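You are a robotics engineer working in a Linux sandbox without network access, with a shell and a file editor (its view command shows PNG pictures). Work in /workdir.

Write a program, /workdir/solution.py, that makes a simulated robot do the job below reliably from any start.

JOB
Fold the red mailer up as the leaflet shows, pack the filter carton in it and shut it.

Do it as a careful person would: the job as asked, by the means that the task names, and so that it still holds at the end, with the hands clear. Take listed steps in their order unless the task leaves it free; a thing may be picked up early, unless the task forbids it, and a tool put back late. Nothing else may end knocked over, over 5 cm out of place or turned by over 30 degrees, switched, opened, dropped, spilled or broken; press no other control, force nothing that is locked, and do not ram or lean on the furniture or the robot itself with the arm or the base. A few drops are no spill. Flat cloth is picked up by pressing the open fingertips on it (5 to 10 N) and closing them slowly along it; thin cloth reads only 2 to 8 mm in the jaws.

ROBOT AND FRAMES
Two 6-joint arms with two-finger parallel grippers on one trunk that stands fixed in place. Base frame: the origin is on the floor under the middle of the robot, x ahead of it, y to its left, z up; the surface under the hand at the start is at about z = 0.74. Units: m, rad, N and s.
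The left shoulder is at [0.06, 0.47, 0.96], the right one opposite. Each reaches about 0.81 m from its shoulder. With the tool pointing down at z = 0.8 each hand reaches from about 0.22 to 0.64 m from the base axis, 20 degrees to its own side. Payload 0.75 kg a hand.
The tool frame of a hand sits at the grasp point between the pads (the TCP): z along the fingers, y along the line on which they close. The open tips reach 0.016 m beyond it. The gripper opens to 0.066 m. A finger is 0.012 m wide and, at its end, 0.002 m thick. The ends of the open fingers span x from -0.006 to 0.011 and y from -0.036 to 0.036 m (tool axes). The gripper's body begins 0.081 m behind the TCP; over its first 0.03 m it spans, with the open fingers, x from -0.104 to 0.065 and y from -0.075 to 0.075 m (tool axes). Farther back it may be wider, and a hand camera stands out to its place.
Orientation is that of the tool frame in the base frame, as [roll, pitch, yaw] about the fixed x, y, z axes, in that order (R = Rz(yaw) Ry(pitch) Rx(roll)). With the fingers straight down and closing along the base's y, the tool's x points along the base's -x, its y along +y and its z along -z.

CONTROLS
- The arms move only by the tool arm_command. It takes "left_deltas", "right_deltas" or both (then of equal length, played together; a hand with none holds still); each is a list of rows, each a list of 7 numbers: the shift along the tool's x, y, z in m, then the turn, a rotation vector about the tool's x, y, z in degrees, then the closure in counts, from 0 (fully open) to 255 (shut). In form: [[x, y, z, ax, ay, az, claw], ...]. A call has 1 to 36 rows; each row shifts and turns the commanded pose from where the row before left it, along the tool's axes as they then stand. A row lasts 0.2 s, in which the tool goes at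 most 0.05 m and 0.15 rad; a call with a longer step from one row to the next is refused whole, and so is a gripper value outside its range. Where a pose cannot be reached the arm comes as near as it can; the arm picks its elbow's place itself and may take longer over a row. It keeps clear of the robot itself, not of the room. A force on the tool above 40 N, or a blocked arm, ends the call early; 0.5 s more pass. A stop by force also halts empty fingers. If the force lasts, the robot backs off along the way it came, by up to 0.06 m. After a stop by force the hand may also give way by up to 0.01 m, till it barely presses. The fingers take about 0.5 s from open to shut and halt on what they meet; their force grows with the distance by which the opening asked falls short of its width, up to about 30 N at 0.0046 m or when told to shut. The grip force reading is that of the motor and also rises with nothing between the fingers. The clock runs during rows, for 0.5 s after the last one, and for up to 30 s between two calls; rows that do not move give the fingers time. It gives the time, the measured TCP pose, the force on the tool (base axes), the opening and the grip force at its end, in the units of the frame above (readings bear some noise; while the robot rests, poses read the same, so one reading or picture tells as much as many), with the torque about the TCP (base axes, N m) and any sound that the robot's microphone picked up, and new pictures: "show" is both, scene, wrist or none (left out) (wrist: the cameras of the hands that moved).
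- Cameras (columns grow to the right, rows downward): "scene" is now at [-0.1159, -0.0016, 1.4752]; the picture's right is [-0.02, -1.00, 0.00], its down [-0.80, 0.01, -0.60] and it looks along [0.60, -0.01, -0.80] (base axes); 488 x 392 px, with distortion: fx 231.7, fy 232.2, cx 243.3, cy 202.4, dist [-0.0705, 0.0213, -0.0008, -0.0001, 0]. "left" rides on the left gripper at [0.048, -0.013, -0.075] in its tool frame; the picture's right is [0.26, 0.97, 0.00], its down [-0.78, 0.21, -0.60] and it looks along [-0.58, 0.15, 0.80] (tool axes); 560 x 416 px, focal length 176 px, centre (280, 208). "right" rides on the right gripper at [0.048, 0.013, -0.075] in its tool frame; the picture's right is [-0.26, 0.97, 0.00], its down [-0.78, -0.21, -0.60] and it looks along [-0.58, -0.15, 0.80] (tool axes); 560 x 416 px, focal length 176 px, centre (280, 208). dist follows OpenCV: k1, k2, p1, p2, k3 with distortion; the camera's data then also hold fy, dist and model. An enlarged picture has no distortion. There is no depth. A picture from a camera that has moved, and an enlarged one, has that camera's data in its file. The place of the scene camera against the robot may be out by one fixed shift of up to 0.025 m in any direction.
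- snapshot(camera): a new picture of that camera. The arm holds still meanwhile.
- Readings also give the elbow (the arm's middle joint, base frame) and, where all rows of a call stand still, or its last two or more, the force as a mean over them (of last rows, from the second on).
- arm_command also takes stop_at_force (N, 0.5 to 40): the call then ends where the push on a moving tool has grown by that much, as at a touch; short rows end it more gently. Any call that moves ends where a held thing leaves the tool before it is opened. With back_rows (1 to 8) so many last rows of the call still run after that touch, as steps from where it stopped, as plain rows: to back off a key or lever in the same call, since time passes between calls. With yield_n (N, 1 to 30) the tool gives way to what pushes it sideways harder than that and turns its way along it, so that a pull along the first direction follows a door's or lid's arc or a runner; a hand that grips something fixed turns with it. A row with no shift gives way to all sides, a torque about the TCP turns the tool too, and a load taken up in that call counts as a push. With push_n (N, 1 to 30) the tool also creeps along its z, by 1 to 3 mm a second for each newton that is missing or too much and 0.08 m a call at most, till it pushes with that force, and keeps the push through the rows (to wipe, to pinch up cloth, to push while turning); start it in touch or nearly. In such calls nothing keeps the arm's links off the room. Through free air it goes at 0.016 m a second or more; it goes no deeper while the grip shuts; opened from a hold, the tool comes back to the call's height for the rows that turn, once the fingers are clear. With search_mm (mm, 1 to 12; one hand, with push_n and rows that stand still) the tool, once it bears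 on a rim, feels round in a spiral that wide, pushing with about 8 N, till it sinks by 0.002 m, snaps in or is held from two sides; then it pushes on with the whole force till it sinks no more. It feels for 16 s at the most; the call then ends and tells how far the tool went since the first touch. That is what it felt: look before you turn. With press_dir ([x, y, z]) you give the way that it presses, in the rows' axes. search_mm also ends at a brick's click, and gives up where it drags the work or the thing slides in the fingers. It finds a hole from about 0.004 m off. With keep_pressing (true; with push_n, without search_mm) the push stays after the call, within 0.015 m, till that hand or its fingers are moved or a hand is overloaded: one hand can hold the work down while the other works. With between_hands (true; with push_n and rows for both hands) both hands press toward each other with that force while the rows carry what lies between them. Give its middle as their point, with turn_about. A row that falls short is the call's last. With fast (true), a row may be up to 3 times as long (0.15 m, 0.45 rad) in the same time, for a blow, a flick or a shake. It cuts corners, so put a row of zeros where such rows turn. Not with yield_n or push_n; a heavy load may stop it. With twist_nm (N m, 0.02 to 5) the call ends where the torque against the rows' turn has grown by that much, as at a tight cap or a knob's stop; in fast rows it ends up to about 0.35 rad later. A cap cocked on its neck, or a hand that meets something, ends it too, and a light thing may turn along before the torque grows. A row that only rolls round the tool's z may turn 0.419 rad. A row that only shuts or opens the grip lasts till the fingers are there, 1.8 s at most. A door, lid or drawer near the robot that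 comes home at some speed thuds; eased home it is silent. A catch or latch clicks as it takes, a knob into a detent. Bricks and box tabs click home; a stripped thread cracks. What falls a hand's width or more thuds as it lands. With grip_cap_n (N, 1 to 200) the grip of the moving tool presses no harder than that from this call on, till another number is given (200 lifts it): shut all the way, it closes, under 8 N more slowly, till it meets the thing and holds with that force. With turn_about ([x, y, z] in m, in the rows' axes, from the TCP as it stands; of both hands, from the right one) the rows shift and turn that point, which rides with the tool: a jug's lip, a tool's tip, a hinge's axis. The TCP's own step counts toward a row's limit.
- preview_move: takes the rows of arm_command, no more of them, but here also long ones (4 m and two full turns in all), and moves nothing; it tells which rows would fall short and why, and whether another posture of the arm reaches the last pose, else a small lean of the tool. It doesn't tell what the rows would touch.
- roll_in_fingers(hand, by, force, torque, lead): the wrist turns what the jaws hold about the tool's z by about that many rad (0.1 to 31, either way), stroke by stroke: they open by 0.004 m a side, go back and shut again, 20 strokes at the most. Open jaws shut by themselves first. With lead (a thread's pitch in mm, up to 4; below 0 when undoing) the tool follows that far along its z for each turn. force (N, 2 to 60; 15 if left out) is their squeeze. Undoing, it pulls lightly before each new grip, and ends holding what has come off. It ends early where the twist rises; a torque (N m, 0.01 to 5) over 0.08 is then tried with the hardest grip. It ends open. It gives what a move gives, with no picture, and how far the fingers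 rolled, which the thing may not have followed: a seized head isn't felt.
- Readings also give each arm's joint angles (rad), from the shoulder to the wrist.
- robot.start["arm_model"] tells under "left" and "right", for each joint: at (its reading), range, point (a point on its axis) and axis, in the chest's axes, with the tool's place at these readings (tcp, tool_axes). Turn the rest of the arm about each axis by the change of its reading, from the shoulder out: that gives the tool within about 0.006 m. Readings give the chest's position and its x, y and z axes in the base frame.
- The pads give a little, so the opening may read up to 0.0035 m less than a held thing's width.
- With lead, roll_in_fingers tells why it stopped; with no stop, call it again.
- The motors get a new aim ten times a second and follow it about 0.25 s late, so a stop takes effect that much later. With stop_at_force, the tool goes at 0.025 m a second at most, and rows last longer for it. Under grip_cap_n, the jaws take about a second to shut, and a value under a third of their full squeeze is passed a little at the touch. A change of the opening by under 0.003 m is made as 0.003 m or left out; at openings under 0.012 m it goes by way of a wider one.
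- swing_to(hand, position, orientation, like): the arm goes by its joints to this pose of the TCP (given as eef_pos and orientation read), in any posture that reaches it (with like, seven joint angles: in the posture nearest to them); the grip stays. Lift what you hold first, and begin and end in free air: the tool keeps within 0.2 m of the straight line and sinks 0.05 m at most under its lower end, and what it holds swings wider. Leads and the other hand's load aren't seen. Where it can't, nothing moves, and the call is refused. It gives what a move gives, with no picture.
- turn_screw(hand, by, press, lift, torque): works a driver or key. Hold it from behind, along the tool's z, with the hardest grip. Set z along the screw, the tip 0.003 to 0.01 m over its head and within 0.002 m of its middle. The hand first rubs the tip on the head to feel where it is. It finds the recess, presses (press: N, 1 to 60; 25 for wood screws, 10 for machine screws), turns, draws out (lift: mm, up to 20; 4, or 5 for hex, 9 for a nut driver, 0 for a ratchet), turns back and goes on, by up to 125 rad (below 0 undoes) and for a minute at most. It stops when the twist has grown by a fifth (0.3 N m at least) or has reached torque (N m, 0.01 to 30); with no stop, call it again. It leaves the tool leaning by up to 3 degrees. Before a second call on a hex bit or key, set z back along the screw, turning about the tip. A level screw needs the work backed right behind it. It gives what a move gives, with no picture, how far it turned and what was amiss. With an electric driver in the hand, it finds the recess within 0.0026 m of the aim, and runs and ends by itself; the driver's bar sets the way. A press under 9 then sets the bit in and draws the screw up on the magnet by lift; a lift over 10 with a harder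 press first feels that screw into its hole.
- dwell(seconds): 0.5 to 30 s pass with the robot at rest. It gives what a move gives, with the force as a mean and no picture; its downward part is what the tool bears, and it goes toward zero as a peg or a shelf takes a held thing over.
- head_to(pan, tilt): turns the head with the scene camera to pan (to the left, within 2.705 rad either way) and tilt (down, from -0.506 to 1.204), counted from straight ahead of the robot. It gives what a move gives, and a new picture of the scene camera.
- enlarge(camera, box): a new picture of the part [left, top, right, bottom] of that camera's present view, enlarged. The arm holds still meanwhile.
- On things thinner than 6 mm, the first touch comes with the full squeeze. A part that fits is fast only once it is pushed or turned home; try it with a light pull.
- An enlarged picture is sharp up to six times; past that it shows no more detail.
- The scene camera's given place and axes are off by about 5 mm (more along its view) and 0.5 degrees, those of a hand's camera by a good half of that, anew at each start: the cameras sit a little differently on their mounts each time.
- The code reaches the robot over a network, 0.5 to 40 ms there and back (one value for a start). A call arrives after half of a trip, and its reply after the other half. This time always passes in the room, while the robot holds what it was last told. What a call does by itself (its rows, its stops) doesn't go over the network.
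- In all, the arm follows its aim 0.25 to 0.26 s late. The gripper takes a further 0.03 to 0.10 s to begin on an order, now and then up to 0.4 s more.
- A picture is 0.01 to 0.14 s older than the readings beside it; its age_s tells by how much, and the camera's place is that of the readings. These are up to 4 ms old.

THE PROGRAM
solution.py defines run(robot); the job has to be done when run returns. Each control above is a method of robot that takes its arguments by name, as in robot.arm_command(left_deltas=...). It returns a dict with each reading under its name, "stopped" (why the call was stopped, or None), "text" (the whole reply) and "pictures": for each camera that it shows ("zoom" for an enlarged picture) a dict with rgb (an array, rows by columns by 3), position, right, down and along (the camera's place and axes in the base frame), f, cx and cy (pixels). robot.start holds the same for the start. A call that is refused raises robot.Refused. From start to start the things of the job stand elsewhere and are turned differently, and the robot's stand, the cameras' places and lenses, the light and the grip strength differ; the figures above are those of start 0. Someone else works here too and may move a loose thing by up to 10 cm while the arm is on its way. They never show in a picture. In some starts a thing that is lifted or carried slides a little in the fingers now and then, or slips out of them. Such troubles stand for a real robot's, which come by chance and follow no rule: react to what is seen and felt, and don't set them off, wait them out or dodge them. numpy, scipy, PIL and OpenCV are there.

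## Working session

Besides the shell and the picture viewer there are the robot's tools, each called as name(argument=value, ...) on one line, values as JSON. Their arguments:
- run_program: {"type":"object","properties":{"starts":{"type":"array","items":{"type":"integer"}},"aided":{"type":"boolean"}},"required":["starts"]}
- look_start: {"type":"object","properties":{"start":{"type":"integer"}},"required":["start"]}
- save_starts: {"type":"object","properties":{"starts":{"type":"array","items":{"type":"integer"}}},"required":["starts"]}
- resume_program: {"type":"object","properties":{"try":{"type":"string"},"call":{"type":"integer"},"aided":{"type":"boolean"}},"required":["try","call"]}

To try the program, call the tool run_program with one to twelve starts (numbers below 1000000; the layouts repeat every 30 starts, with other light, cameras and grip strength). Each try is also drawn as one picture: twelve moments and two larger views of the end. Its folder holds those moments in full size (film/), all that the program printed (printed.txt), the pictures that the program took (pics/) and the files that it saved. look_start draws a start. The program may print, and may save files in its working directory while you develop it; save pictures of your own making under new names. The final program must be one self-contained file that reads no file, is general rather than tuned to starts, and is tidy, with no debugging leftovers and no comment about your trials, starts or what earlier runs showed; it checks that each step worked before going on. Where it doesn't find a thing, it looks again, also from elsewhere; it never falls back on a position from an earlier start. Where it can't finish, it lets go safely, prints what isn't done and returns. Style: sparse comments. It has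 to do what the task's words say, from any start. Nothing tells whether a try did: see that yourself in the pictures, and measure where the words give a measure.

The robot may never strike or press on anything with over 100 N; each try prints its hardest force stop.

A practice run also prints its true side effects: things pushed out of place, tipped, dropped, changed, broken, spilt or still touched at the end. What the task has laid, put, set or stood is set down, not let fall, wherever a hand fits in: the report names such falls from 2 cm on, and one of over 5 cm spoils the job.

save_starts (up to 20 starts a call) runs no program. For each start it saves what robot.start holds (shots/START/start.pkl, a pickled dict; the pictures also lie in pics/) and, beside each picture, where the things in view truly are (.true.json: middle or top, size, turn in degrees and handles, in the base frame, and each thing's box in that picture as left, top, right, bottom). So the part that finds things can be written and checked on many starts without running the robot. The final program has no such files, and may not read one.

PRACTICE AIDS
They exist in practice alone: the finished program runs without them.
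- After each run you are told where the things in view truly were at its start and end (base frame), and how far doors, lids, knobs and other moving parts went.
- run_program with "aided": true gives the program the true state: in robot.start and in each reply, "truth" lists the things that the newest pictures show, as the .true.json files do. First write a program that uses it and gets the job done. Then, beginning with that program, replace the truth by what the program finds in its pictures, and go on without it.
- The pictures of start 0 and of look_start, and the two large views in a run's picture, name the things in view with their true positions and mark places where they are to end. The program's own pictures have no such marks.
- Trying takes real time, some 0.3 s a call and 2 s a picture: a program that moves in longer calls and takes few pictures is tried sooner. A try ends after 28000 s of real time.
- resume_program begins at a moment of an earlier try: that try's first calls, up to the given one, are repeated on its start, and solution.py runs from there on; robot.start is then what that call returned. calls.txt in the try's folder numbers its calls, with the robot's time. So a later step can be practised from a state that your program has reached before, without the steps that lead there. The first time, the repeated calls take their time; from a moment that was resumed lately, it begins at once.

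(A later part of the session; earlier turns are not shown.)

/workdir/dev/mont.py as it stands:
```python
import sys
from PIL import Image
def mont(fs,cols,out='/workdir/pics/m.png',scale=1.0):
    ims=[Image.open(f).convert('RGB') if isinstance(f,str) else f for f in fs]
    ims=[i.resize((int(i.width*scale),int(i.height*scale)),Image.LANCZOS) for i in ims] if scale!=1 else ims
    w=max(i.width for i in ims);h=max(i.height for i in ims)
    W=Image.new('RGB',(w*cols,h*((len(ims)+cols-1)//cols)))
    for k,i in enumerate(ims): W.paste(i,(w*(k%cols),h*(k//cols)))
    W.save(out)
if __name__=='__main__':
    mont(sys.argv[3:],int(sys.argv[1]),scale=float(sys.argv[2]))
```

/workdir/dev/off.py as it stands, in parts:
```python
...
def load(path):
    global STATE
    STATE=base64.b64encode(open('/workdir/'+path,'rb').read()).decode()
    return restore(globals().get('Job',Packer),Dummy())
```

```bash
cd /workdir && python3 dev/mont.py 4 0.8 runs/031_start19/pics/{098,105,119,134,145,152,173,179,201,259,286}_zoom.png runs/048_start19/pics/241_zoom.png && python3 -c "
from PIL import Image
print(Image.open('runs/031_start19/pics/098_zoom.png').size, Image.open('pics/m.png').size)"; cat runs/031_start19/pics/098_zoom.json; ls runs/031_start19/pics | head -50; cat runs/031_start19/log.txt | head -80
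```

```text
(488, 392) (1560, 939)
{"position": [-0.1202, 0.0001, 1.4705], "right": [0.0012, -1.0, 0.0], "down": [-0.8299, -0.001, -0.5579], "along": [0.5579, 0.0007, -0.8299], "f": 707.0, "cx": 260.9, "cy": 224.1, "age_s": 0.042}098_zoom.json
098_zoom.png
105_zoom.json
105_zoom.png
119_zoom.json
119_zoom.png
134_zoom.json
134_zoom.png
145_zoom.json
145_zoom.png
152_zoom.json
152_zoom.png
173_zoom.json
173_zoom.png
179_zoom.json
179_zoom.png
201_zoom.json
201_zoom.png
259_zoom.json
259_zoom.png
286_zoom.json
286_zoom.png
[81] stroke | box [370. -37. 742.] -4.0 0  
[87] clamped r [-44.3 -76.1   1.7] err[ 0.7 -3.5 -0.6] F[-2.1 -6.9 22.5] w57.4 | d[ 0. -0.] -0 z1 t0 
[88] pried r [-44.9 -71.7  18.7] err[ 0.1 -0.1 -1.7] F[ -2.7 -13.   21.4] w49.6 | d[-0.1  2. ] -0 z1 t0 front=37
True
[92] pried | box [370. -33. 742.] -4.0 0  front=13
[100] peak r [-34.  -19.8  30.9] err[ 1.1 -0.9 -0.1] F[ -5.6 -12.3   7.9] w0.0 | d[0.9 1.1] 1 z1 t0 front=140 Lfear=-8 Rfear=-8
[101] dwelt r [-33.8 -18.   29.5] err[ 1.3  0.9 -1.5] F[-2.1 -8.5  5.8] w0.0 | d[0.9 1.1] 1 z1 t0 front=142 Lfear=-17 Rfear=-17
[102] released r [-33.5 -70.   41.2] err[ 1.5  1.  -1.6] F[ 3.2  3.7 -2.8] w0.0 | d[0.9 1.1] 1 z1 t0 front=85 Lfear=-4 Rfear=-4
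[105] front done | box [371. -32. 742.] -3.0 0  front=85 Lfear=-4 Rfear=-4
[109] clamped l [-21.  224.2   1.9] err[-1.   2.1 -0.2] F[-4.4  5.1 17.4] w53.2 | d[0. 0.] -0 z2 t0 
[110] pried l [-20.9 223.   16.9] err[-0.9  1.2 -1.6] F[-2.9  8.4 19.2] w44.0 | d[ 0.1 -1. ] -0 z2 t0 tuck=37
True
[114] pried | box [372. -37. 742.] -3.0 0  front=84 tuck=14 Lfear=-4 Rfear=-4
[117] gripped r [ 38.8 -53.3  32.4] err[-1.2  1.6 -2.8] F[-0.8 -0.3  5.3] w1.7 | d[-0.1  1. ] -0 z2 t0 front=86 tuck=14
[118] steered r [-22.9 -57.5  33.8] err[ 1.3  0.7 -1.4] F[ 3.9  5.2 -2.4] w2.2 | d[-32.5   8.3] -28 z2 t1 
[120] stroke | box [340. -27. 742.] -31.0 0  front=85 tuck=14? Lfear=-4 Rfear=-4
== checkpoint front at call 122, t=231.7
[131] peak l [31.6  0.7 43.9] err[1.6 3.5 5.1] F[-7.7  6.8  7.5] w0.0 | d[-0.2 -3.6] 2 z2 t0 front=84 back=139 lid=5 tuck=15 Lbear=-4 Rbear=-5 Rtop=1
[132] dwelt l [31.9 -2.  41.2] err[1.9 0.8 2.3] F[-3.6  3.8  6. ] w0.0 | d[-0.2 -3.6] 2 z2 t0 back=142 Lbear=-13 Rbear=-13
[133] released l [31.2 74.6 60.8] err[ 1.2 -0.8  1.6] F[-3.1 -0.9  2.5] w0.0 | d[-0.2 -3.6] 2 z2 t0 back=84 lid=2 Lbear=-1 Rbear=-1
[137] back done | box [339. -30. 742.] -29.0 0  front=84 back=84? lid=2 tuck=15 Lfear=-4 Rfear=-5 Rtop=1
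== checkpoint back at call 137, t=285.3
[140] gripped r [ 38.2 -54.4  34. ] err[-1.8  0.6 -1.2] F[ 0.1 -0.6  3. ] w2.5 | d[0. 0.] -0 z1 t0 front=85
[141] steered r [ 3.7 11.4 35.5] err[ 0.6 -0.4  0.3] F[ 0.3 -7.5  0.9] w2.5 | d[31. 72.] -60 z2 t1 back=82
[143] stroke | box [401.  19. 741.] -89.0 0  front=85 back=82 lid=1 tuck=15 Lfear=-4 Rfear=-5 Rtop=1
== checkpoint C at call 145, t=300.6
[149] clamped r [168.2 -17.4   2.2] err[ 2.4 -0.4 -0.2] F[ 5.5 -2.5 17. ] w63.3 | d[-0.  0.] -0 z2 t0 
[150] pried r [165.8 -18.   18.3] err[ 1.8 -1.  -2.7] F[ 9.  -3.1 15.1] w52.9 | d[-0.  0.] -0 z2 t0 Rtop=4 Rinner=35
True
[157] clamped l [-173.2  -14.4    3.5] err[-7.4  2.6  1.1] F[-9.  -1.6 18.1] w0.0 | d[24.1  4.6] -0 z2 t0 front=84 back=78 lid=0 Rtop=0 Rinner=13
[158] pried l [-163.3  -26.5    6.6] err[  0.8  -9.5 -14.4] F[-4.6 -3.7  1.2] w0.0 | d[26.   1.5] 2 z1 t0 
False
[162] pried | box [406. -19. 741.] -87.0 0  front=84? back=77? tuck=15? Lfear=-4 Rfear=-5 Rinner=13
== checkpoint pried at call 162, t=354.1
[167] at ear r [110.7 -73.5  27.6] err[ 0.4 -0.2 -0.4] F[ 2.2 -2.7  2.6] w0.0 | d[0. 0.] -0 z1 t0 
[169] peak r [ 63.2 -32.3  27.9] err[-1.2 -1.9 -0.1] F[1.1 2.8 1.1] w0.0 | d[ 1.  -0.1] -0 z1 t0 front=74 Rfear=142
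[170] dwelt r [ 64.5 -34.6  25.1] err[ 0.1 -4.2 -2.9] F[0.2 1.1 0.7] w0.0 | d[ 1.  -0.1] -0 z1 t0 Rfear=146
[171] released r [100.7 -26.   27.4] err[ 1.2  0.6 -0.6] F[-1.5  4.1 -4.2] w0.0 | d[ 1.  -0.1] -0 z1 t0 Rfear=87
[174] at ear r [109.9  75.6  29.2] err[-0.4 -1.1  1.2] F[ 1.8 -5.9  2.2] w0.0 | d[ 1.  -0.1] -0 z1 t0 
[176] peak r [63.6 36.1 27.3] err[ 0.   1.5 -0.7] F[ 3.6 -4.2  2.6] w0.0 | d[ 1.  -0.1] -0 z1 t0 back=71 Rbear=142
[177] dwelt r [61.6 37.5 27.5] err[-2.   2.8 -0.5] F[ 1.6 -1.7  1.2] w0.0 | d[ 1.  -0.1] -0 z1 t0 Rbear=146
[178] released r [100.3  30.5  27.5] err[ 0.3  0.4 -0.5] F[ 2.1 -3.7  2.5] w0.0 | d[ 1.  -0.1] -0 z1 t0 Rbear=87
[187] at ear l [-110.7  -72.7   29.7] err[-0.4  0.6  1.7] F[-2.7 -1.5  3.2] w0.0 | d[1.1 0.9] -0 z1 t0 Lfear=-2
[189] peak l [-62.1 -31.4  29.3] err[ 2.3 -1.   1.3] F[-3.  -1.4  3.3] w0.0 | d[1.1 0.9] -0 z1 t0 Lfear=139
[190] dwelt l [-60.1 -31.1  28.9] err[ 4.3 -0.7  0.9] F[-2.2 -0.   2.1] w0.0 | d[0.1 1. ] -0 z1 t0 Lfear=142
[191] released l [-99.4 -26.7  26.5] err[ 0.2 -0.2 -1.5] F[ 3.1  3.4 -2.9] w0.0 | d[0.1 1. ] -0 z1 t0 Lfear=84
[194] at ear l [-109.7   77.1   30.2] err[0.6 0.4 2.2] F[-2.3 -3.9  1.8] w0.0 | d[0.1 1. ] -0 z1 t0 
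[196] peak l [-63.1  35.   29.4] err[0.5 0.3 1.4] F[-5.1 -3.1  3.3] w0.0 | d[0.1 1. ] -0 z1 t0 Lbear=137
[197] dwelt l [-62.1  35.6  29.1] err[1.5 0.9 1.1] F[-1.6 -0.8  2.1] w0.0 | d[0.1 1. ] -0 z1 t0 Lbear=140
[198] released l [-100.8   29.3   27.9] err[-0.8 -0.8 -0.1] F[-2.4 -3.   2.5] w0.0 | d[0.1 1. ] -0 z1 t0 Lbear=83
[202] upright l [-101.    48.6   97.1] err[-1.   0.6 -2.9] F[ 3.4  6.8 -1.8] w0.0 | d[0.1 1. ] -0 z1 t0 back=92 lid=4 Lwing=17
[207] upright l [-68.7 -59.8  38.9] err[ 1.3 -1.8  0.9] F[-3.8 -7.   4.9] w0.0 | d[0.1 1. ] -0 z1 t0 front=93 back=84 lid=2 Lwing=4
[213] ears | box [407. -19. 741.] -87.0 0  front=85? back=84? lid=2? tuck=15 Lfear=84 Lbear=83? Lwing=4 Rfear=87 Rbear=87 Rinner=12
== checkpoint ears at call 213, t=523.4
[219] under r [202.4 -16.5   3.2] err[-0.6  0.5  0.2] F[ 7.3 -7.3  8. ] w0.0 | d[0. 0.] -0 z1 t0 front=85
[220] roll (24, 24, 9, 27, 0) r [173.9 -15.1  58.6] err[ 1.7  1.9 -1.2] F[ 0.6  0.5 -3.5] w0.0 | d[0. 0.] -0 z1 t0 Router=18 Rtop=12 Rinner=31
[221] roll (48, 28, 10, 24, 0) r [135.7 -16.1  86.7] err[ 3.6  0.9 -0.6] F[ 3.9 -2.1  0.2] w0.0 | d[0. 0.] -0 z1 t0 Router=39 Rtop=14 Rinner=38
[222] roll (72, 32, 12, 19, 35, 39) r [105.6 -15.9  90.3] err[0.9 1.1 1.5] F[ 4.7 -4.6  2.4] w34.7 | d[0. 0.] -0 z1 t0 Router=66 Rinner=44
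[223] roll (90, 46, 15, 18, 58, 37, 1) r [ 78.2 -16.7  72.3] err[-1.7  0.3  2.2] F[ 2.6 -3.6  3.3] w58.0 | d[0. 0.] -0 z1 t0 Rfear=89 Rbear=89 Router=88 Rinner=53
[224] roll (90, 60, 17, 18, 60, 37, 2) r [ 74.2 -16.   60.3] err[-1.3  1.   1.2] F[ 2.8 -2.8  4.1] w61.0 | d[0. 0.] -0 z1 t0 Rinner=68
[225] roll (90, 75, 18, 18, 56, 37, 2) r [ 71.9 -15.8  48.2] err[0.5 1.2 0.3] F[ 4.3 -3.7  2.6] w56.0 | d[0. 0.] -0 z1 t0 Rinner=85
[226] roll (90, 90, 19, 18, 48, 37, 2) r [ 69.3 -16.3  37. ] err[ 0.6  0.7 -0.1] F[ 3.3 -3.8  2.8] w48.2 | d[0. 0.] -0 z1 t0 Router=90 Rinner=100
[229] roll (90, 90, 34, 14, 40, 37, 2) r [ 70.5 -15.7  30.9] err[1.5 1.3 0.2] F[ 4.7 -4.3  2.6] w40.3 | d[-4.9  1.3] -0 z1 t0 back=83 Router=86 Rtop=13 Rinner=119
[230] roll (90, 90, 49, 9, 33, 37, 2) r [ 72.7 -15.3  25.2] err[ 0.8  1.7 -0.2] F[ 4.1 -4.   2.6] w31.9 | d[-4.   0.2] -0 z1 t0 Router=89 Rtop=11 Rinner=133
[231] roll (90, 90, 64, 4, 24, 37, 1) r [ 75.  -15.1  23.3] err[-0.3  1.9  2. ] F[ 5.  -5.6  4. ] w24.6 | d[-2.9  1.2] 1 z1 t0 Rfear=90 Router=90 Rtop=15 Rinner=137
[232] roll (90, 90, 77, 0, 16, 37) r [ 76.6 -14.7  22.4] err[-2.4  2.3  3.6] F[ 4.2 -4.   4.3] w18.2 | d[-5.   0.3] 1 z3 t1 Rtop=30 Rinner=132
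[233] pressed r [ 83.4 -14.6  22.2] err[-1.6  2.4  4.2] F[-4.   3.5  0.1] w9.2 | d[-1.9  1.1] 1 z3 t1 Rbear=90 Rtop=52 Rinner=125
[234] eased r [ 83.9 -14.3  22.2] err[-1.1  2.7  4.2] F[-3.9  3.1 -0.3] w20.2 | d[3.  0.8] 1 z2 t0 Router=89 Rtop=42 Rinner=119
[235] free r [112.2 -14.7  70.8] err[ 0.4  2.3 -0.7] F[-4.1  5.1 -2.3] w65.8 | d[-5.9  2.3] -0 z1 t0 Rfear=87 Rbear=87 Router=48 Rtop=22 Rinner=72
[239] side | box [409. -13. 741.] -87.0 0  front=85? back=83? lid=1? tuck=15? Lfear=84 Lbear=83 Lwing=4 Rfear=87 Rbear=87 Router=48 Rtop=22 Rinner=72
== checkpoint side at call 239, t=574.1
done: calls 239 real 659
```

View /workdir/pics/m.png

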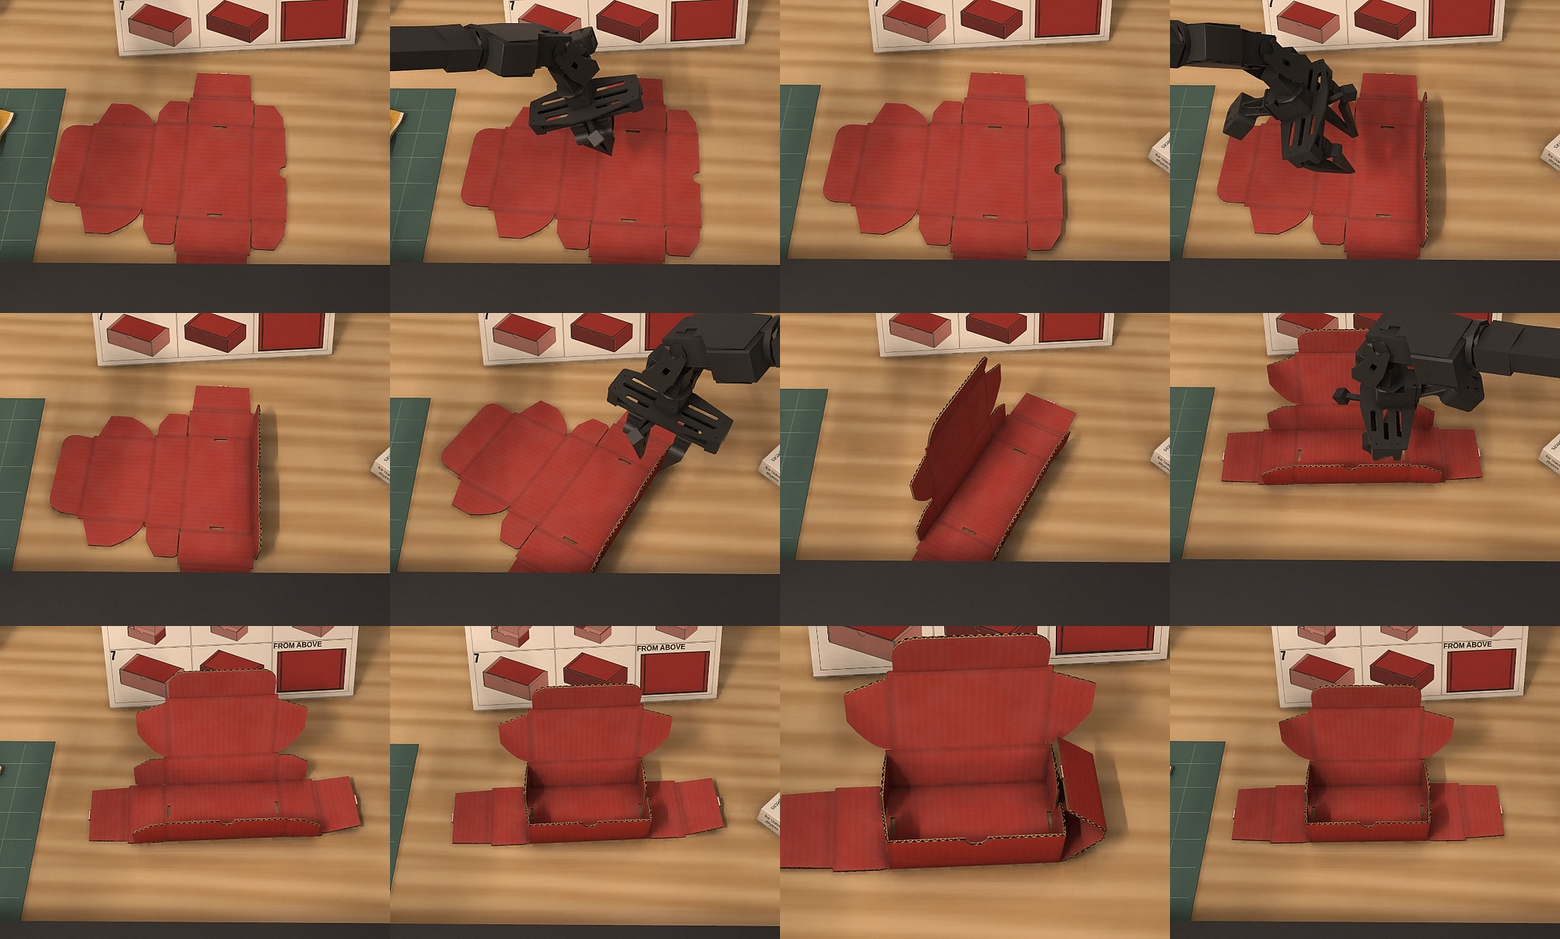

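```bash
cd /workdir && python3 dev/mont.py 3 1.1 runs/049_start19/pics/{273,305}_zoom.png runs/050_start19/pics/{320,345}_zoom.png runs/051_start19/pics/360_zoom.png runs/052_start19/pics/383_zoom.png; cat runs/049_start19/log.txt | tail -8;  cat runs/052_start19/log.txt; cat dev/x2.py dev/x3.py dev/x4.py dev/x5.py dev/x6.py
```

```text
[248] down 16 r [ 85.7 -18.7  18.2] err[ 1.2 -1.7 -2.8] F[-2.8  5.1 20.6] w8.4 | d[0. 2.] -0 z1 t0 Rtop=78
   KEY 249 heard click
   SOUND 249 heard: click
[249] down 19 r [ 85.7 -18.6  17.9] err[ 1.2 -1.6 -0.1] F[-3.1  2.7 25. ] w8.4 | d[0. 2.] -0 z1 t0 Rtop=80 Rinner=100
[250] down 21 r [ 85.5 -18.6  17.8] err[ 1.  -1.6  2.8] F[ 4.3 -2.8 25. ] w8.4 | d[0. 2.] -0 z1 t0 
[255] side | box [403.  19. 741.] -89.0 0  front=89? back=89? tuck=15? Lfear=89 Lbear=89 Louter=90 Ltop=82 Linner=97 Lwing=4 Rfear=89 Rbear=89 Router=90 Rtop=81 Rinner=98
== checkpoint side1 at call 255, t=601.6
done: calls 255 real 176
[305] lid (2, 61.9, 0, 26, 44, 1) r [ -0.5  45.1 174.3] err[-0.5  1.3  2. ] F[0.1 1.2 2.9] w43.7 | d[-0. -0.] 0 z1 t0 lid=0 tuck=64
[306] lid (8, 80, 0, 22, 44, 3) r [  0.4  27.7 155.6] err[ 0.4 -1.7 -2.5] F[ 0.1 -0.5  3.4] w43.4 | d[2. 0.] 0 z1 t0 back=90 lid=7 tuck=85
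[307] lid (16, 100, 0, 18, 44, 4) r [  0.5  19.1 141.3] err[0.5 0.9 1.7] F[ 5.4 -4.   3.9] w43.7 | d[2. 0.] 0 z1 t0 lid=12 tuck=101
[308] lid (16, 100, 0, 18, 34, 4) r [  0.5  14.7 140.6] err[0.5 1.6 1. ] F[-8.5  7.4  2.3] w33.9 | d[2. 0.] 0 z1 t0 back=91 tuck=103
[309] lid (24, 112, 0, 15, 34, 4) r [  0.3   7.2 130.7] err[0.3 1.1 5.4] F[ 5.4 -4.3  5.5] w34.2 | d[2. 0.] 0 z1 t0 lid=18 tuck=109
[310] lid (35, 116, 5, 12, 34, 4) r [ -0.1  -2.4 121.2] err[-0.1  1.9  9.3] F[-6.1  4.8  7. ] w34.4 | d[2. 0.] 0 z1 t0 lid=27 tuck=112
[311] lid (50, 116, 18, 8, 34, 3) r [ -1.9 -17.3 101.5] err[-1.9 -0.5  7.1] F[-6.2  3.   4.9] w34.7 | d[-0.  1.] 0 z1 t0 lid=44
[312] lid (62, 116, 28, 5, 34, 3) r [ -0.5 -25.3  78.2] err[-0.5 -2.1 -0.2] F[-1.9 -0.   4.7] w34.4 | d[1.9 6. ] -1 z1 t0 lid=64 tuck=104
[313] lid (71, 114, 34, 5, 34, 3) r [ -0.5 -27.8  65.6] err[-0.5 -1.1  0. ] F[-2.7  0.   4.2] w34.4 | d[1.9 7. ] -1 z1 t0 lid=74 tuck=102
[314] lid (72, None, 15, 5, 38, 3) r [  2.2 -30.6  70. ] err[ 2.2  0.2 -3.4] F[ 8.7 -3.8  0.2] w38.4 | d[1.9 7. ] -1 z1 t0 
[315] lid (74, None, 5, 5, 60, 3) r [  2.  -41.4  71.4] err[ 2.   1.7 -2. ] F[ 8.1 -4.2  1.3] w60.5 | d[1.9 6. ] -1 z1 t0 
[316] lid (82, None, 2, 5, 60, 3) r [  1.6 -43.4  65.5] err[ 1.6  2.  -0.2] F[ 9.  -4.2  2.9] w60.5 | d[1.9 6. ] -1 z1 t0 lid=80 tuck=98
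[317] lid (92, None, 0, 5, 60, 5) r [  2.  -45.1  53.6] err[ 2.   1.4 -1.2] F[ 7.4 -4.9  3.1] w60.2 | d[1.9 5. ] -1 z1 t0 lid=91 tuck=88
[318] dwelt r [  1.4 -44.   53.6] err[ 1.4  2.4 -1.2] F[ 4.4 -2.6  6. ] w60.2 | d[0.9 6. ] -1 z1 t0 
[319] off r [  0.8 -44.3  81.2] err[ 0.8  2.1 -0.9] F[ 1.  -1.9 -3.3] w60.2 | d[0.9 6. ] -1 z1 t0 
[323] shut | box [402.  19. 741.] -92.0 0  front=89 back=91? lid=92 tuck=88 Lfear=89? Lbear=89? Louter=90 Ltop=82 Linner=97 Lwing=89 Rfear=89? Rbear=90 Router=90 Rtop=81 Rinner=98 Rwing=90
[325] shut | box [402.  19. 741.] -92.0 0  front=89 back=91? lid=92 tuck=88 Lfear=89? Lbear=89? Louter=90 Ltop=82 Linner=97 Lwing=89 Rfear=89? Rbear=90 Router=90 Rtop=81 Rinner=98 Rwing=90
done: calls 325 real 58
def experiment(b):
    L, R = b.left, b.right
    b.hold_carton(-1)
    b.fold_tuck(112); b.angles['tuck'] = 56
    b.fold_wing(1, 142); b.angles['wing', 1] = 87
    b.leave_carton(-1); b.note('left', L); b.park(L, R)
    b.hold_carton(1)
    b.fold_wing(-1, 142); b.angles['wing', -1] = 87
    b.leave_carton(1); b.park(L, R); look(b, 'wings', r=160); sync(b); checkpoint(b, 'wings')
    b.tuck_in(); b.angles.update(lid=70, tuck=103)
    b.leave(L); b.park(L); b.note("waited"); checkpoint(b, "in"); b.press_lid(); b.angles.update(lid=90, tuck=90)
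    b.park(L, R); look(b, 'shut', r=160)
    b.robot.dwell(seconds=10); look(b, 'shut', r=160)
def experiment(b):
    L, R = b.left, b.right
    b.shut_lid(); b.angles.update(lid=90, tuck=90)
    b.park(L, R); look(b, 'shut', r=160)
    b.robot.dwell(seconds=10); look(b, 'shut', r=160)
def experiment(b):
    L, R = b.left, b.right
    data = []
    def rec(a, tag): data.append((tag, a.name, a.aim.copy(), a.q.copy(), a.goal.copy(), a.direction.copy(), a.push.copy(), torques(b, a), vec(*b.reply[a.name + '_force']), a.sag(a.q), a.pose.p))
    L.gap = R.gap = 0
    for out, lean in ((-EY, 20), (vec(-0.3, -1, 0), 45)):
        P = {R: lambda z: hand(b, R, (-60, -150, z), out, lean), L: lambda z: hand(b, L, (-30, 170, z + CARD), out * (1, -1, 1), lean)}
        goto(b, {a: P[a](70) for a in b.arms})
        for z in (30, 15, 25, 40, 20, 8):
            b.move({a: [Way(P[a](z))] for a in b.arms}, 40, free=True); [rec(a, 'free') for a in b.arms]
        for F in ((0,0,0),(0,0,-2),(0,0,-4),(0,0,-6),(1,0,-6),(2,0,-6),(0,0,-6),(-1,0,-6),(-2,0,-6),(0,0,-6),(0,1,-6),(0,2,-6),(0,0,-6),(0,-1,-6),(0,-2,-6),(0,0,-6),(0,0,-4),(0,0,-2),(0,0,0)):
            b.move({a: [Way(P[a](1), None, F)] for a in b.arms}, 40); [rec(a, 'press') for a in b.arms]
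        b.move({a: [Way(P[a](70))] for a in b.arms}, 60, free=True)
        pickle.dump(data, open('id.pkl', 'wb'))
def experiment(b):
    L, R = b.left, b.right
    sync(b)
    for a in ((L, 'front', (-70, -51.5), (0, -1), 53, 48, 12, 18), (R, ('inner', 1), (148.2, 20), (1, 0), 51.1, 60, 14, 18, None, True, 10)):
        log('------', a[1:])
        try: pinch(b, *a)
        except Failure as e:
            log(e); b.park(a[0], gap=66, grip_cap_n=200); look(b, 'x'); sync(b)
def experiment(b):
    L, R = b.left, b.right
    def ask(arm, tcp):
        t = (arm.forward(arm.aim).inv() @ tcp).twist()
        r = b.robot.preview_move(**{arm.name + '_deltas': [[*map(float, t[:3] / 1000), *map(float, np.degrees(t[3:])), 0]]})
        return r
    r = ask(R, Pose((200, -50, 750), DOWN)); log(r['text'][:600], list(r))
    r = ask(R, Pose((300, -50, 760), DOWN)); log(r['text'][:600])
    import re
    def short(arm, tcp):
        s = ask(arm, tcp)['text']; m = re.search(r'short by ([\d.]+) m and ([\d.]+)', s)
        return '-' if not m else ('B' if 'body' in s else 'R') + '%d' % (1000 * float(m.group(1)))
    for name, Rm in (('down', DOWN), ('down90', about(EZ, 90) @ DOWN), ('right45', about(EX, 45) @ DOWN), ('robot30', about(EY, -30) @ about(EZ, 90) @ DOWN)):
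        for z in (752, 800):
            for y in (-50, -200):
                log(name, z, y, [(x, short(R, Pose((x, y, z), Rm))) for x in (180, 200, 220, 240, 260, 290)])
```

View /workdir/pics/m.png

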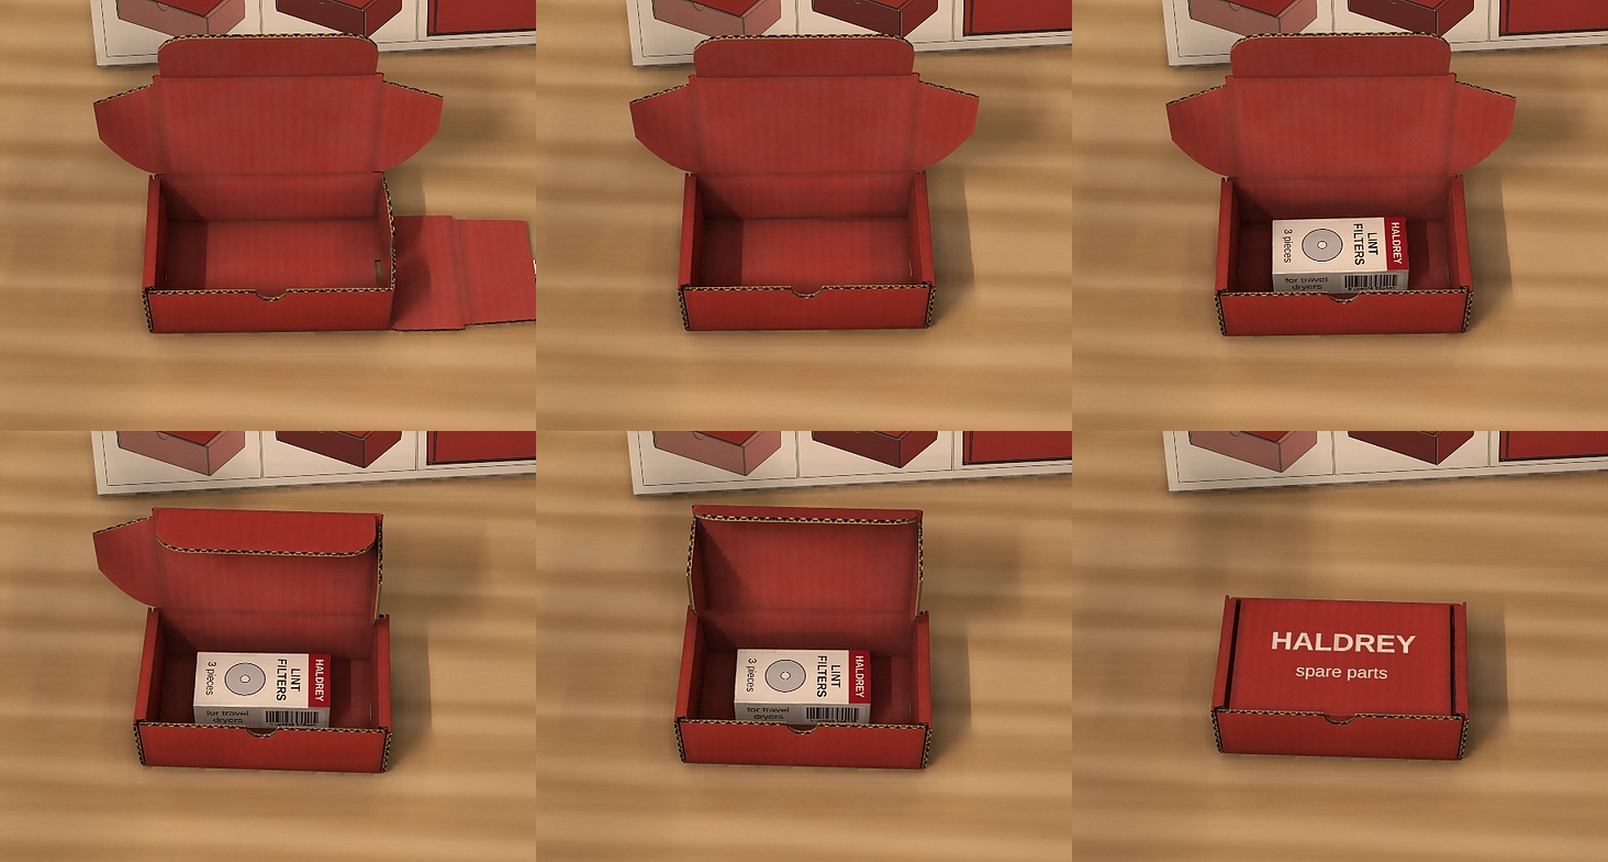

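```bash
cd /workdir && ls shots/0 shots/0/pics && cat shots/0/pics/*scene.true.json | head -c 2500; python3 dev/mont.py 6 0.65 $(for i in $(seq 0 29); do ls shots/$i/pics/*scene.png; done)
```

```text
shots/0:
pics
start.pkl

shots/0/pics:
000_left.json
000_left.png
000_left.true.json
000_right.json
000_right.png
000_right.true.json
000_scene.json
000_scene.png
000_scene.true.json
{"time_s": 0.0, "things": [{"name": "red mailer", "centre": [0.32, -0.027, 0.741], "size": [0.176, 0.103, 0.003], "yaw": -107.0, "tilt": 0, "foot_top_z": [0.74, 0.743], "box": [221, 209, 276, 244]}, {"name": "filter carton", "centre": [0.503, -0.26, 0.754], "size": [0.05, 0.1, 0.028], "yaw": -161.0, "tilt": 0, "foot_top_z": [0.74, 0.768], "box": [291, 175, 319, 195]}, {"name": "red mailer inside", "top": [0.323, -0.028, 0.743], "size": [0.132, 0.076], "yaw": -107.0}, {"name": "red mailer left outer wall", "centre": [0.353, 0.083, 0.741], "moves": "turns", "axis": [0.96, -0.29, 0.0], "pivot": [0.345, 0.058, 0.741], "now": -0.0, "shut_open": [90.0, 0.0], "box": [207, 206, 230, 232]}, {"name": "red mailer left wall top", "centre": [0.362, 0.112, 0.741], "moves": "turns", "axis": [0.96, -0.29, 0.0], "pivot": [0.361, 0.108, 0.741], "now": -0.0, "shut_open": [90.0, 0.0], "box": [206, 206, 216, 228]}, {"name": "red mailer left inner wall", "centre": [0.37, 0.14, 0.741], "handles": [[0.376, 0.157, 0.741]], "moves": "turns", "axis": [0.96, -0.29, 0.0], "pivot": [0.363, 0.115, 0.741], "now": -0.0, "shut_open": [90.0, 0.0], "box": [193, 204, 215, 227]}, {"name": "red mailer left front ear", "centre": [0.278, 0.098, 0.741], "handles": [[0.286, 0.114, 0.741]], "moves": "turns", "axis": [0.96, -0.29, 0.0], "pivot": [0.269, 0.078, 0.741], "now": -0.0, "shut_open": [90.0, 0.0], "box": [206, 230, 222, 245]}, {"name":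 "red mailer left back ear", "centre": [0.424, 0.053, 0.741], "handles": [[0.426, 0.071, 0.741]], "moves": "turns", "axis": [0.96, -0.29, 0.0], "pivot": [0.42, 0.031, 0.741], "now": 0.0, "shut_open": [90.0, 0.0], "box": [220, 198, 235, 209]}, {"name": "red mailer front wall", "centre": [0.245, -0.004, 0.741], "moves": "turns", "axis": [0.29, 0.96, 0.0], "pivot": [0.27, -0.012, 0.741], "now": 0.0, "shut_open": [90.0, 0.0], "box": [217, 232, 270, 251]}, {"name": "red mailer back wall", "centre": [0.394, -0.05, 0.741], "moves": "turns", "axis": [-0.29, -0.96, 0.0], "pivot": [0.369, -0.042, 0.741], "now": -0.0, "shut_open": [90.0, 0.0], "box": [231, 199, 278, 219]}, {"name": "red mailer right lid wing", "centre": [0.44, -0.164, 0.741], "handles": [[0.445, -0.183, 0.741]], "moves": "turns", "axis": [-0.96, 0.29, 0.0], "pivot": [0.443, -0.145, 0.741], "now": 0.0, "shut_open": [90.0, 0.0], "box": [276, 190, 291, 208]}, {"name": "red mailer left lid wing", "centre": [0.496, 0.02, 0.741], "handles": [[0.511, 0.033, 0.741]], "moves": "turns", "axis": [0.96, -0.29, 0.0], 
```

View /workdir/pics/m.png

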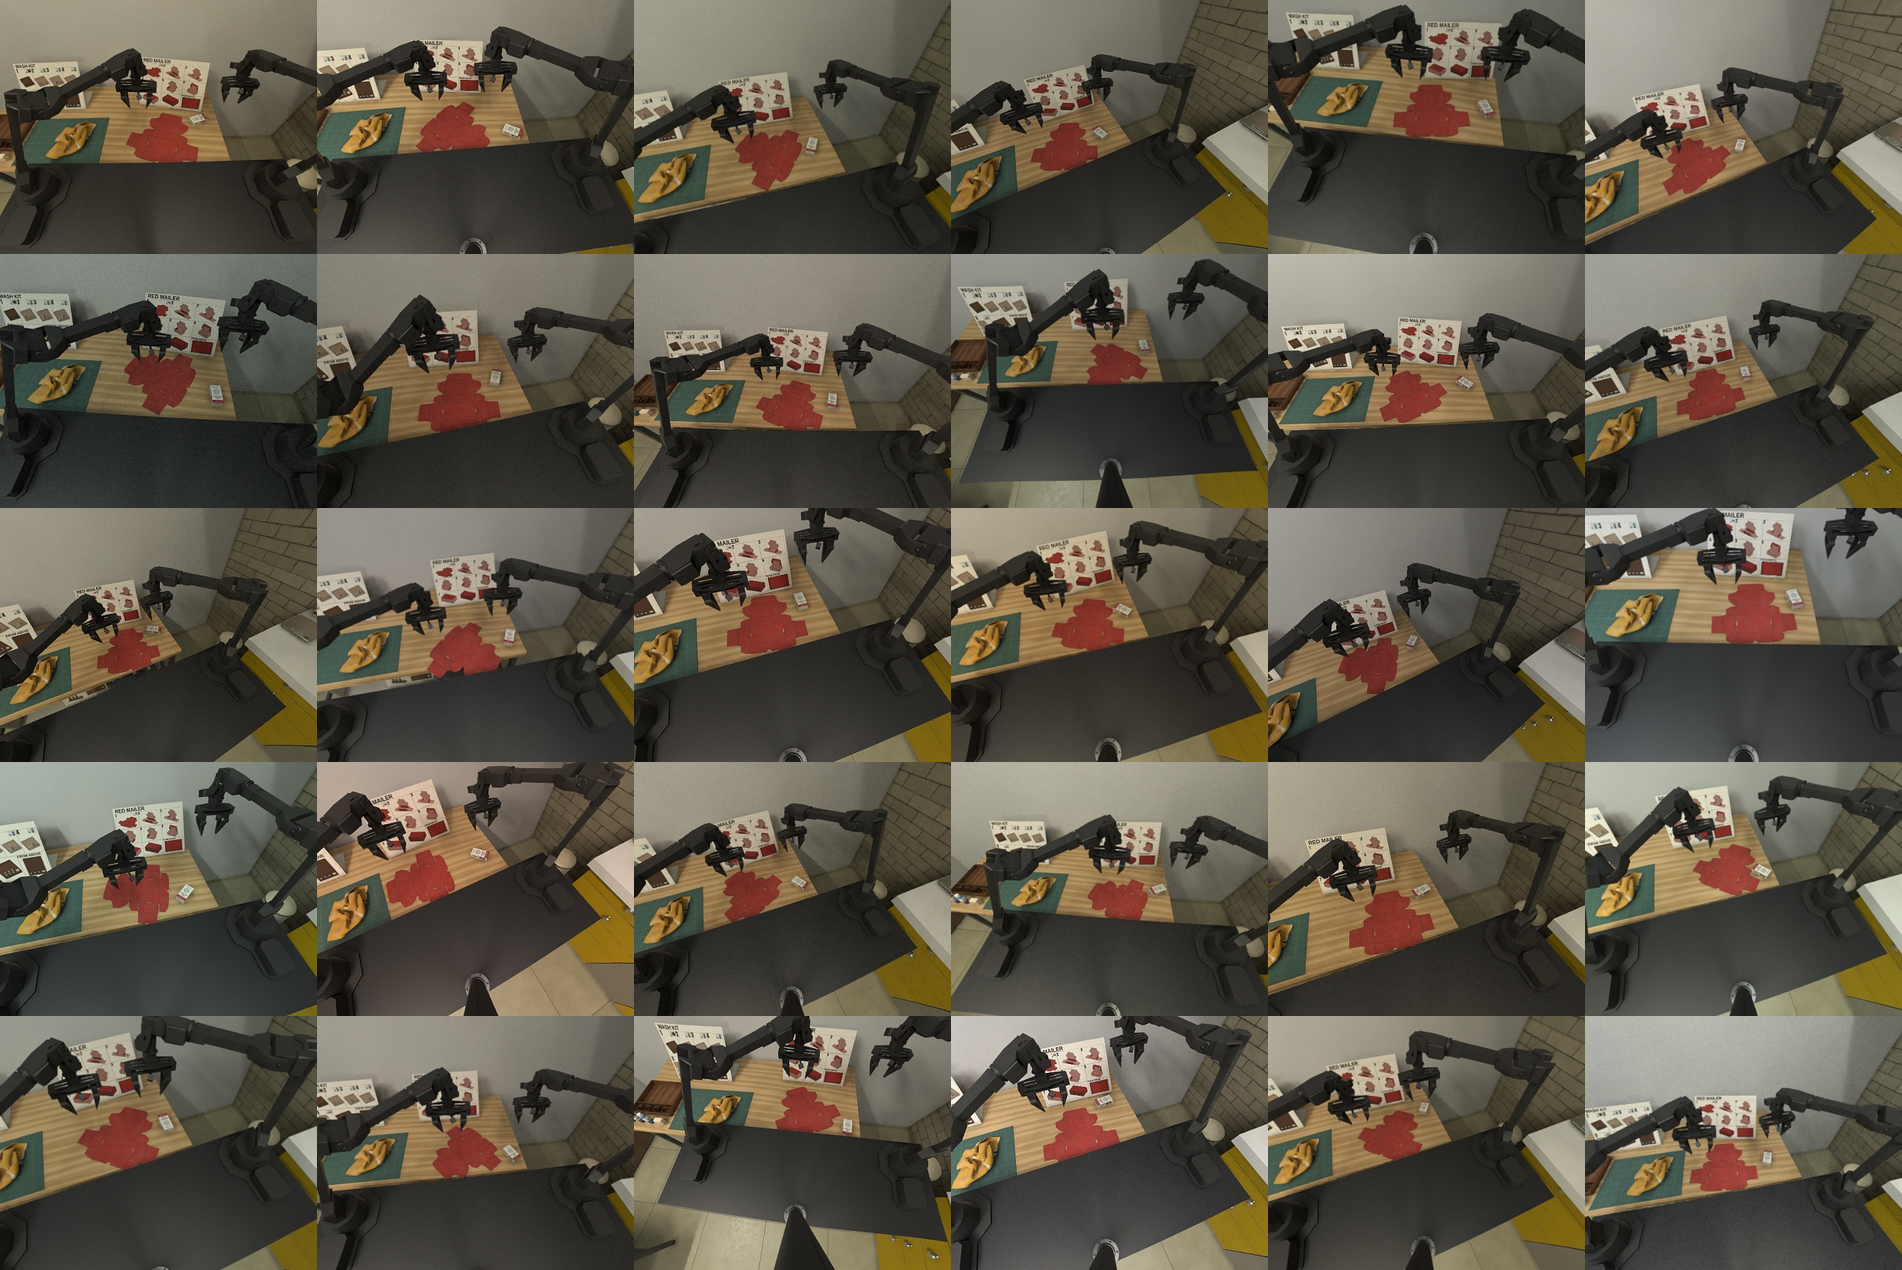

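```bash
cd /workdir && python3 - <<'E'
import json,glob
for i in range(30):
    t=json.load(open(f'shots/{i}/pics/000_scene.true.json'))['things']
    s=''
    for th in t:
        n=th['name']
        if n.startswith('red mailer ') : continue
        c=th.get('centre') or th.get('top')
        s+=f" | {n[:12]} {c[0]*1000:.0f},{c[1]*1000:.0f} y{th.get('yaw')}"
        if i==0: print(th)
    print(i,s)
E
cat dev/rect.py
```

```text
{'name': 'red mailer', 'centre': [0.32, -0.027, 0.741], 'size': [0.176, 0.103, 0.003], 'yaw': -107.0, 'tilt': 0, 'foot_top_z': [0.74, 0.743], 'box': [221, 209, 276, 244]}
{'name': 'filter carton', 'centre': [0.503, -0.26, 0.754], 'size': [0.05, 0.1, 0.028], 'yaw': -161.0, 'tilt': 0, 'foot_top_z': [0.74, 0.768], 'box': [291, 175, 319, 195]}
0  | red mailer 320,-27 y-107.0 | filter carto 503,-260 y-161.0
1  | red mailer 376,95 y138.0 | filter carto 298,-257 y150.0
2  | red mailer 416,-71 y-38.0 | filter carto 428,-268 y60.0
3  | red mailer 337,20 y-112.0 | filter carto 383,-232 y-70.0
4  | red mailer 347,29 y-82.0 | filter carto 440,-258 y113.0
5  | red mailer 376,-19 y-75.0 | filter carto 416,-303 y-129.0
6  | red mailer 428,-32 y-26.0 | filter carto 343,-255 y91.0
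7  | red mailer 309,-33 y-100.0 | filter carto 472,-268 y-114.0
8  | red mailer 337,39 y-110.0 | filter carto 409,-227 y76.0
9  | red mailer 400,-72 y54.0 | filter carto 502,-257 y96.0
10  | red mailer 380,38 y-65.0 | filter carto 490,-276 y-47.0
11  | red mailer 344,-7 y-95.0 | filter carto 462,-269 y82.0
12  | red mailer 387,-52 y-101.0 | filter carto 524,-291 y148.0
13  | red mailer 401,-14 y135.0 | filter carto 397,-320 y63.0
14  | red mailer 335,-39 y-98.0 | filter carto 474,-262 y90.0
15  | red mailer 340,-21 y-110.0 | filter carto 438,-249 y-47.0
16  | red mailer 411,-20 y-26.0 | filter carto 450,-255 y43.0
17  | red mailer 332,-39 y-86.0 | filter carto 472,-243 y105.0
18  | red mailer 420,-112 y-16.0 | filter carto 345,-288 y39.0
19  | red mailer 371,-14 y-3.0 | filter carto 377,-326 y134.0
20  | red mailer 345,39 y-62.0 | filter carto 338,-258 y122.0
21  | red mailer 325,-69 y-21.0 | filter carto 437,-262 y25.0
22  | red mailer 335,-34 y-96.0 | filter carto 509,-244 y13.0
23  | red mailer 382,-58 y-128.0 | filter carto 345,-266 y-50.0
24  | red mailer 358,3 y-129.0 | filter carto 398,-262 y-91.0
25  | red mailer 428,-50 y38.0 | filter carto 335,-271 y117.0
26  | red mailer 325,-25 y-65.0 | filter carto 275,-254 y85.0
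27  | red mailer 283,-37 y-95.0 | filter carto 522,-243 y6.0
28  | red mailer 363,16 y-129.0 | filter carto 540,-277 y-123.0
29  | red mailer 345,12 y-97.0 | filter carto 407,-276 y-113.0
import pickle,numpy as np,cv2
exec(open('dev/base0.py').read())
am,m,data,log=pickle.load(open('runs/006_start4/log.pkl','rb'))
seen=set()
for l,c in log:
    for ln in l['text'].split('\n'):
        k=ln.split(':')[0]
        if k not in l and k[:25] not in seen: seen.add(k[:25]); print(ln[:400])
Rb=Rz(m['yaw']); c=np.array(m['centre']); c[2]=0.7425
S=4
xs,ys=np.meshgrid(np.arange(-215*S,215*S)/S,np.arange(265*S,-120*S,-1)/S)
P=c+(np.stack([xs,ys,0*xs],-1)/1000)@Rb.T
out=np.zeros(xs.shape+(3,),np.uint8)
for h,p,l in [data[5]]+data[:5]:
    d=P-p['position'];z=d@p['along'];u=p['cx']+p['f']*(d@p['right'])/z;v=p['cy']+p['f']*(d@p['down'])/z
    im=cv2.remap(p['rgb'],u.astype('f4'),v.astype('f4'),cv2.INTER_CUBIC); ok=(u>2)&(u<485)&(v>2)&(v<389)
    out[ok]=im[ok]
cv2.imwrite('pics/rect.png',out[...,::-1])
```

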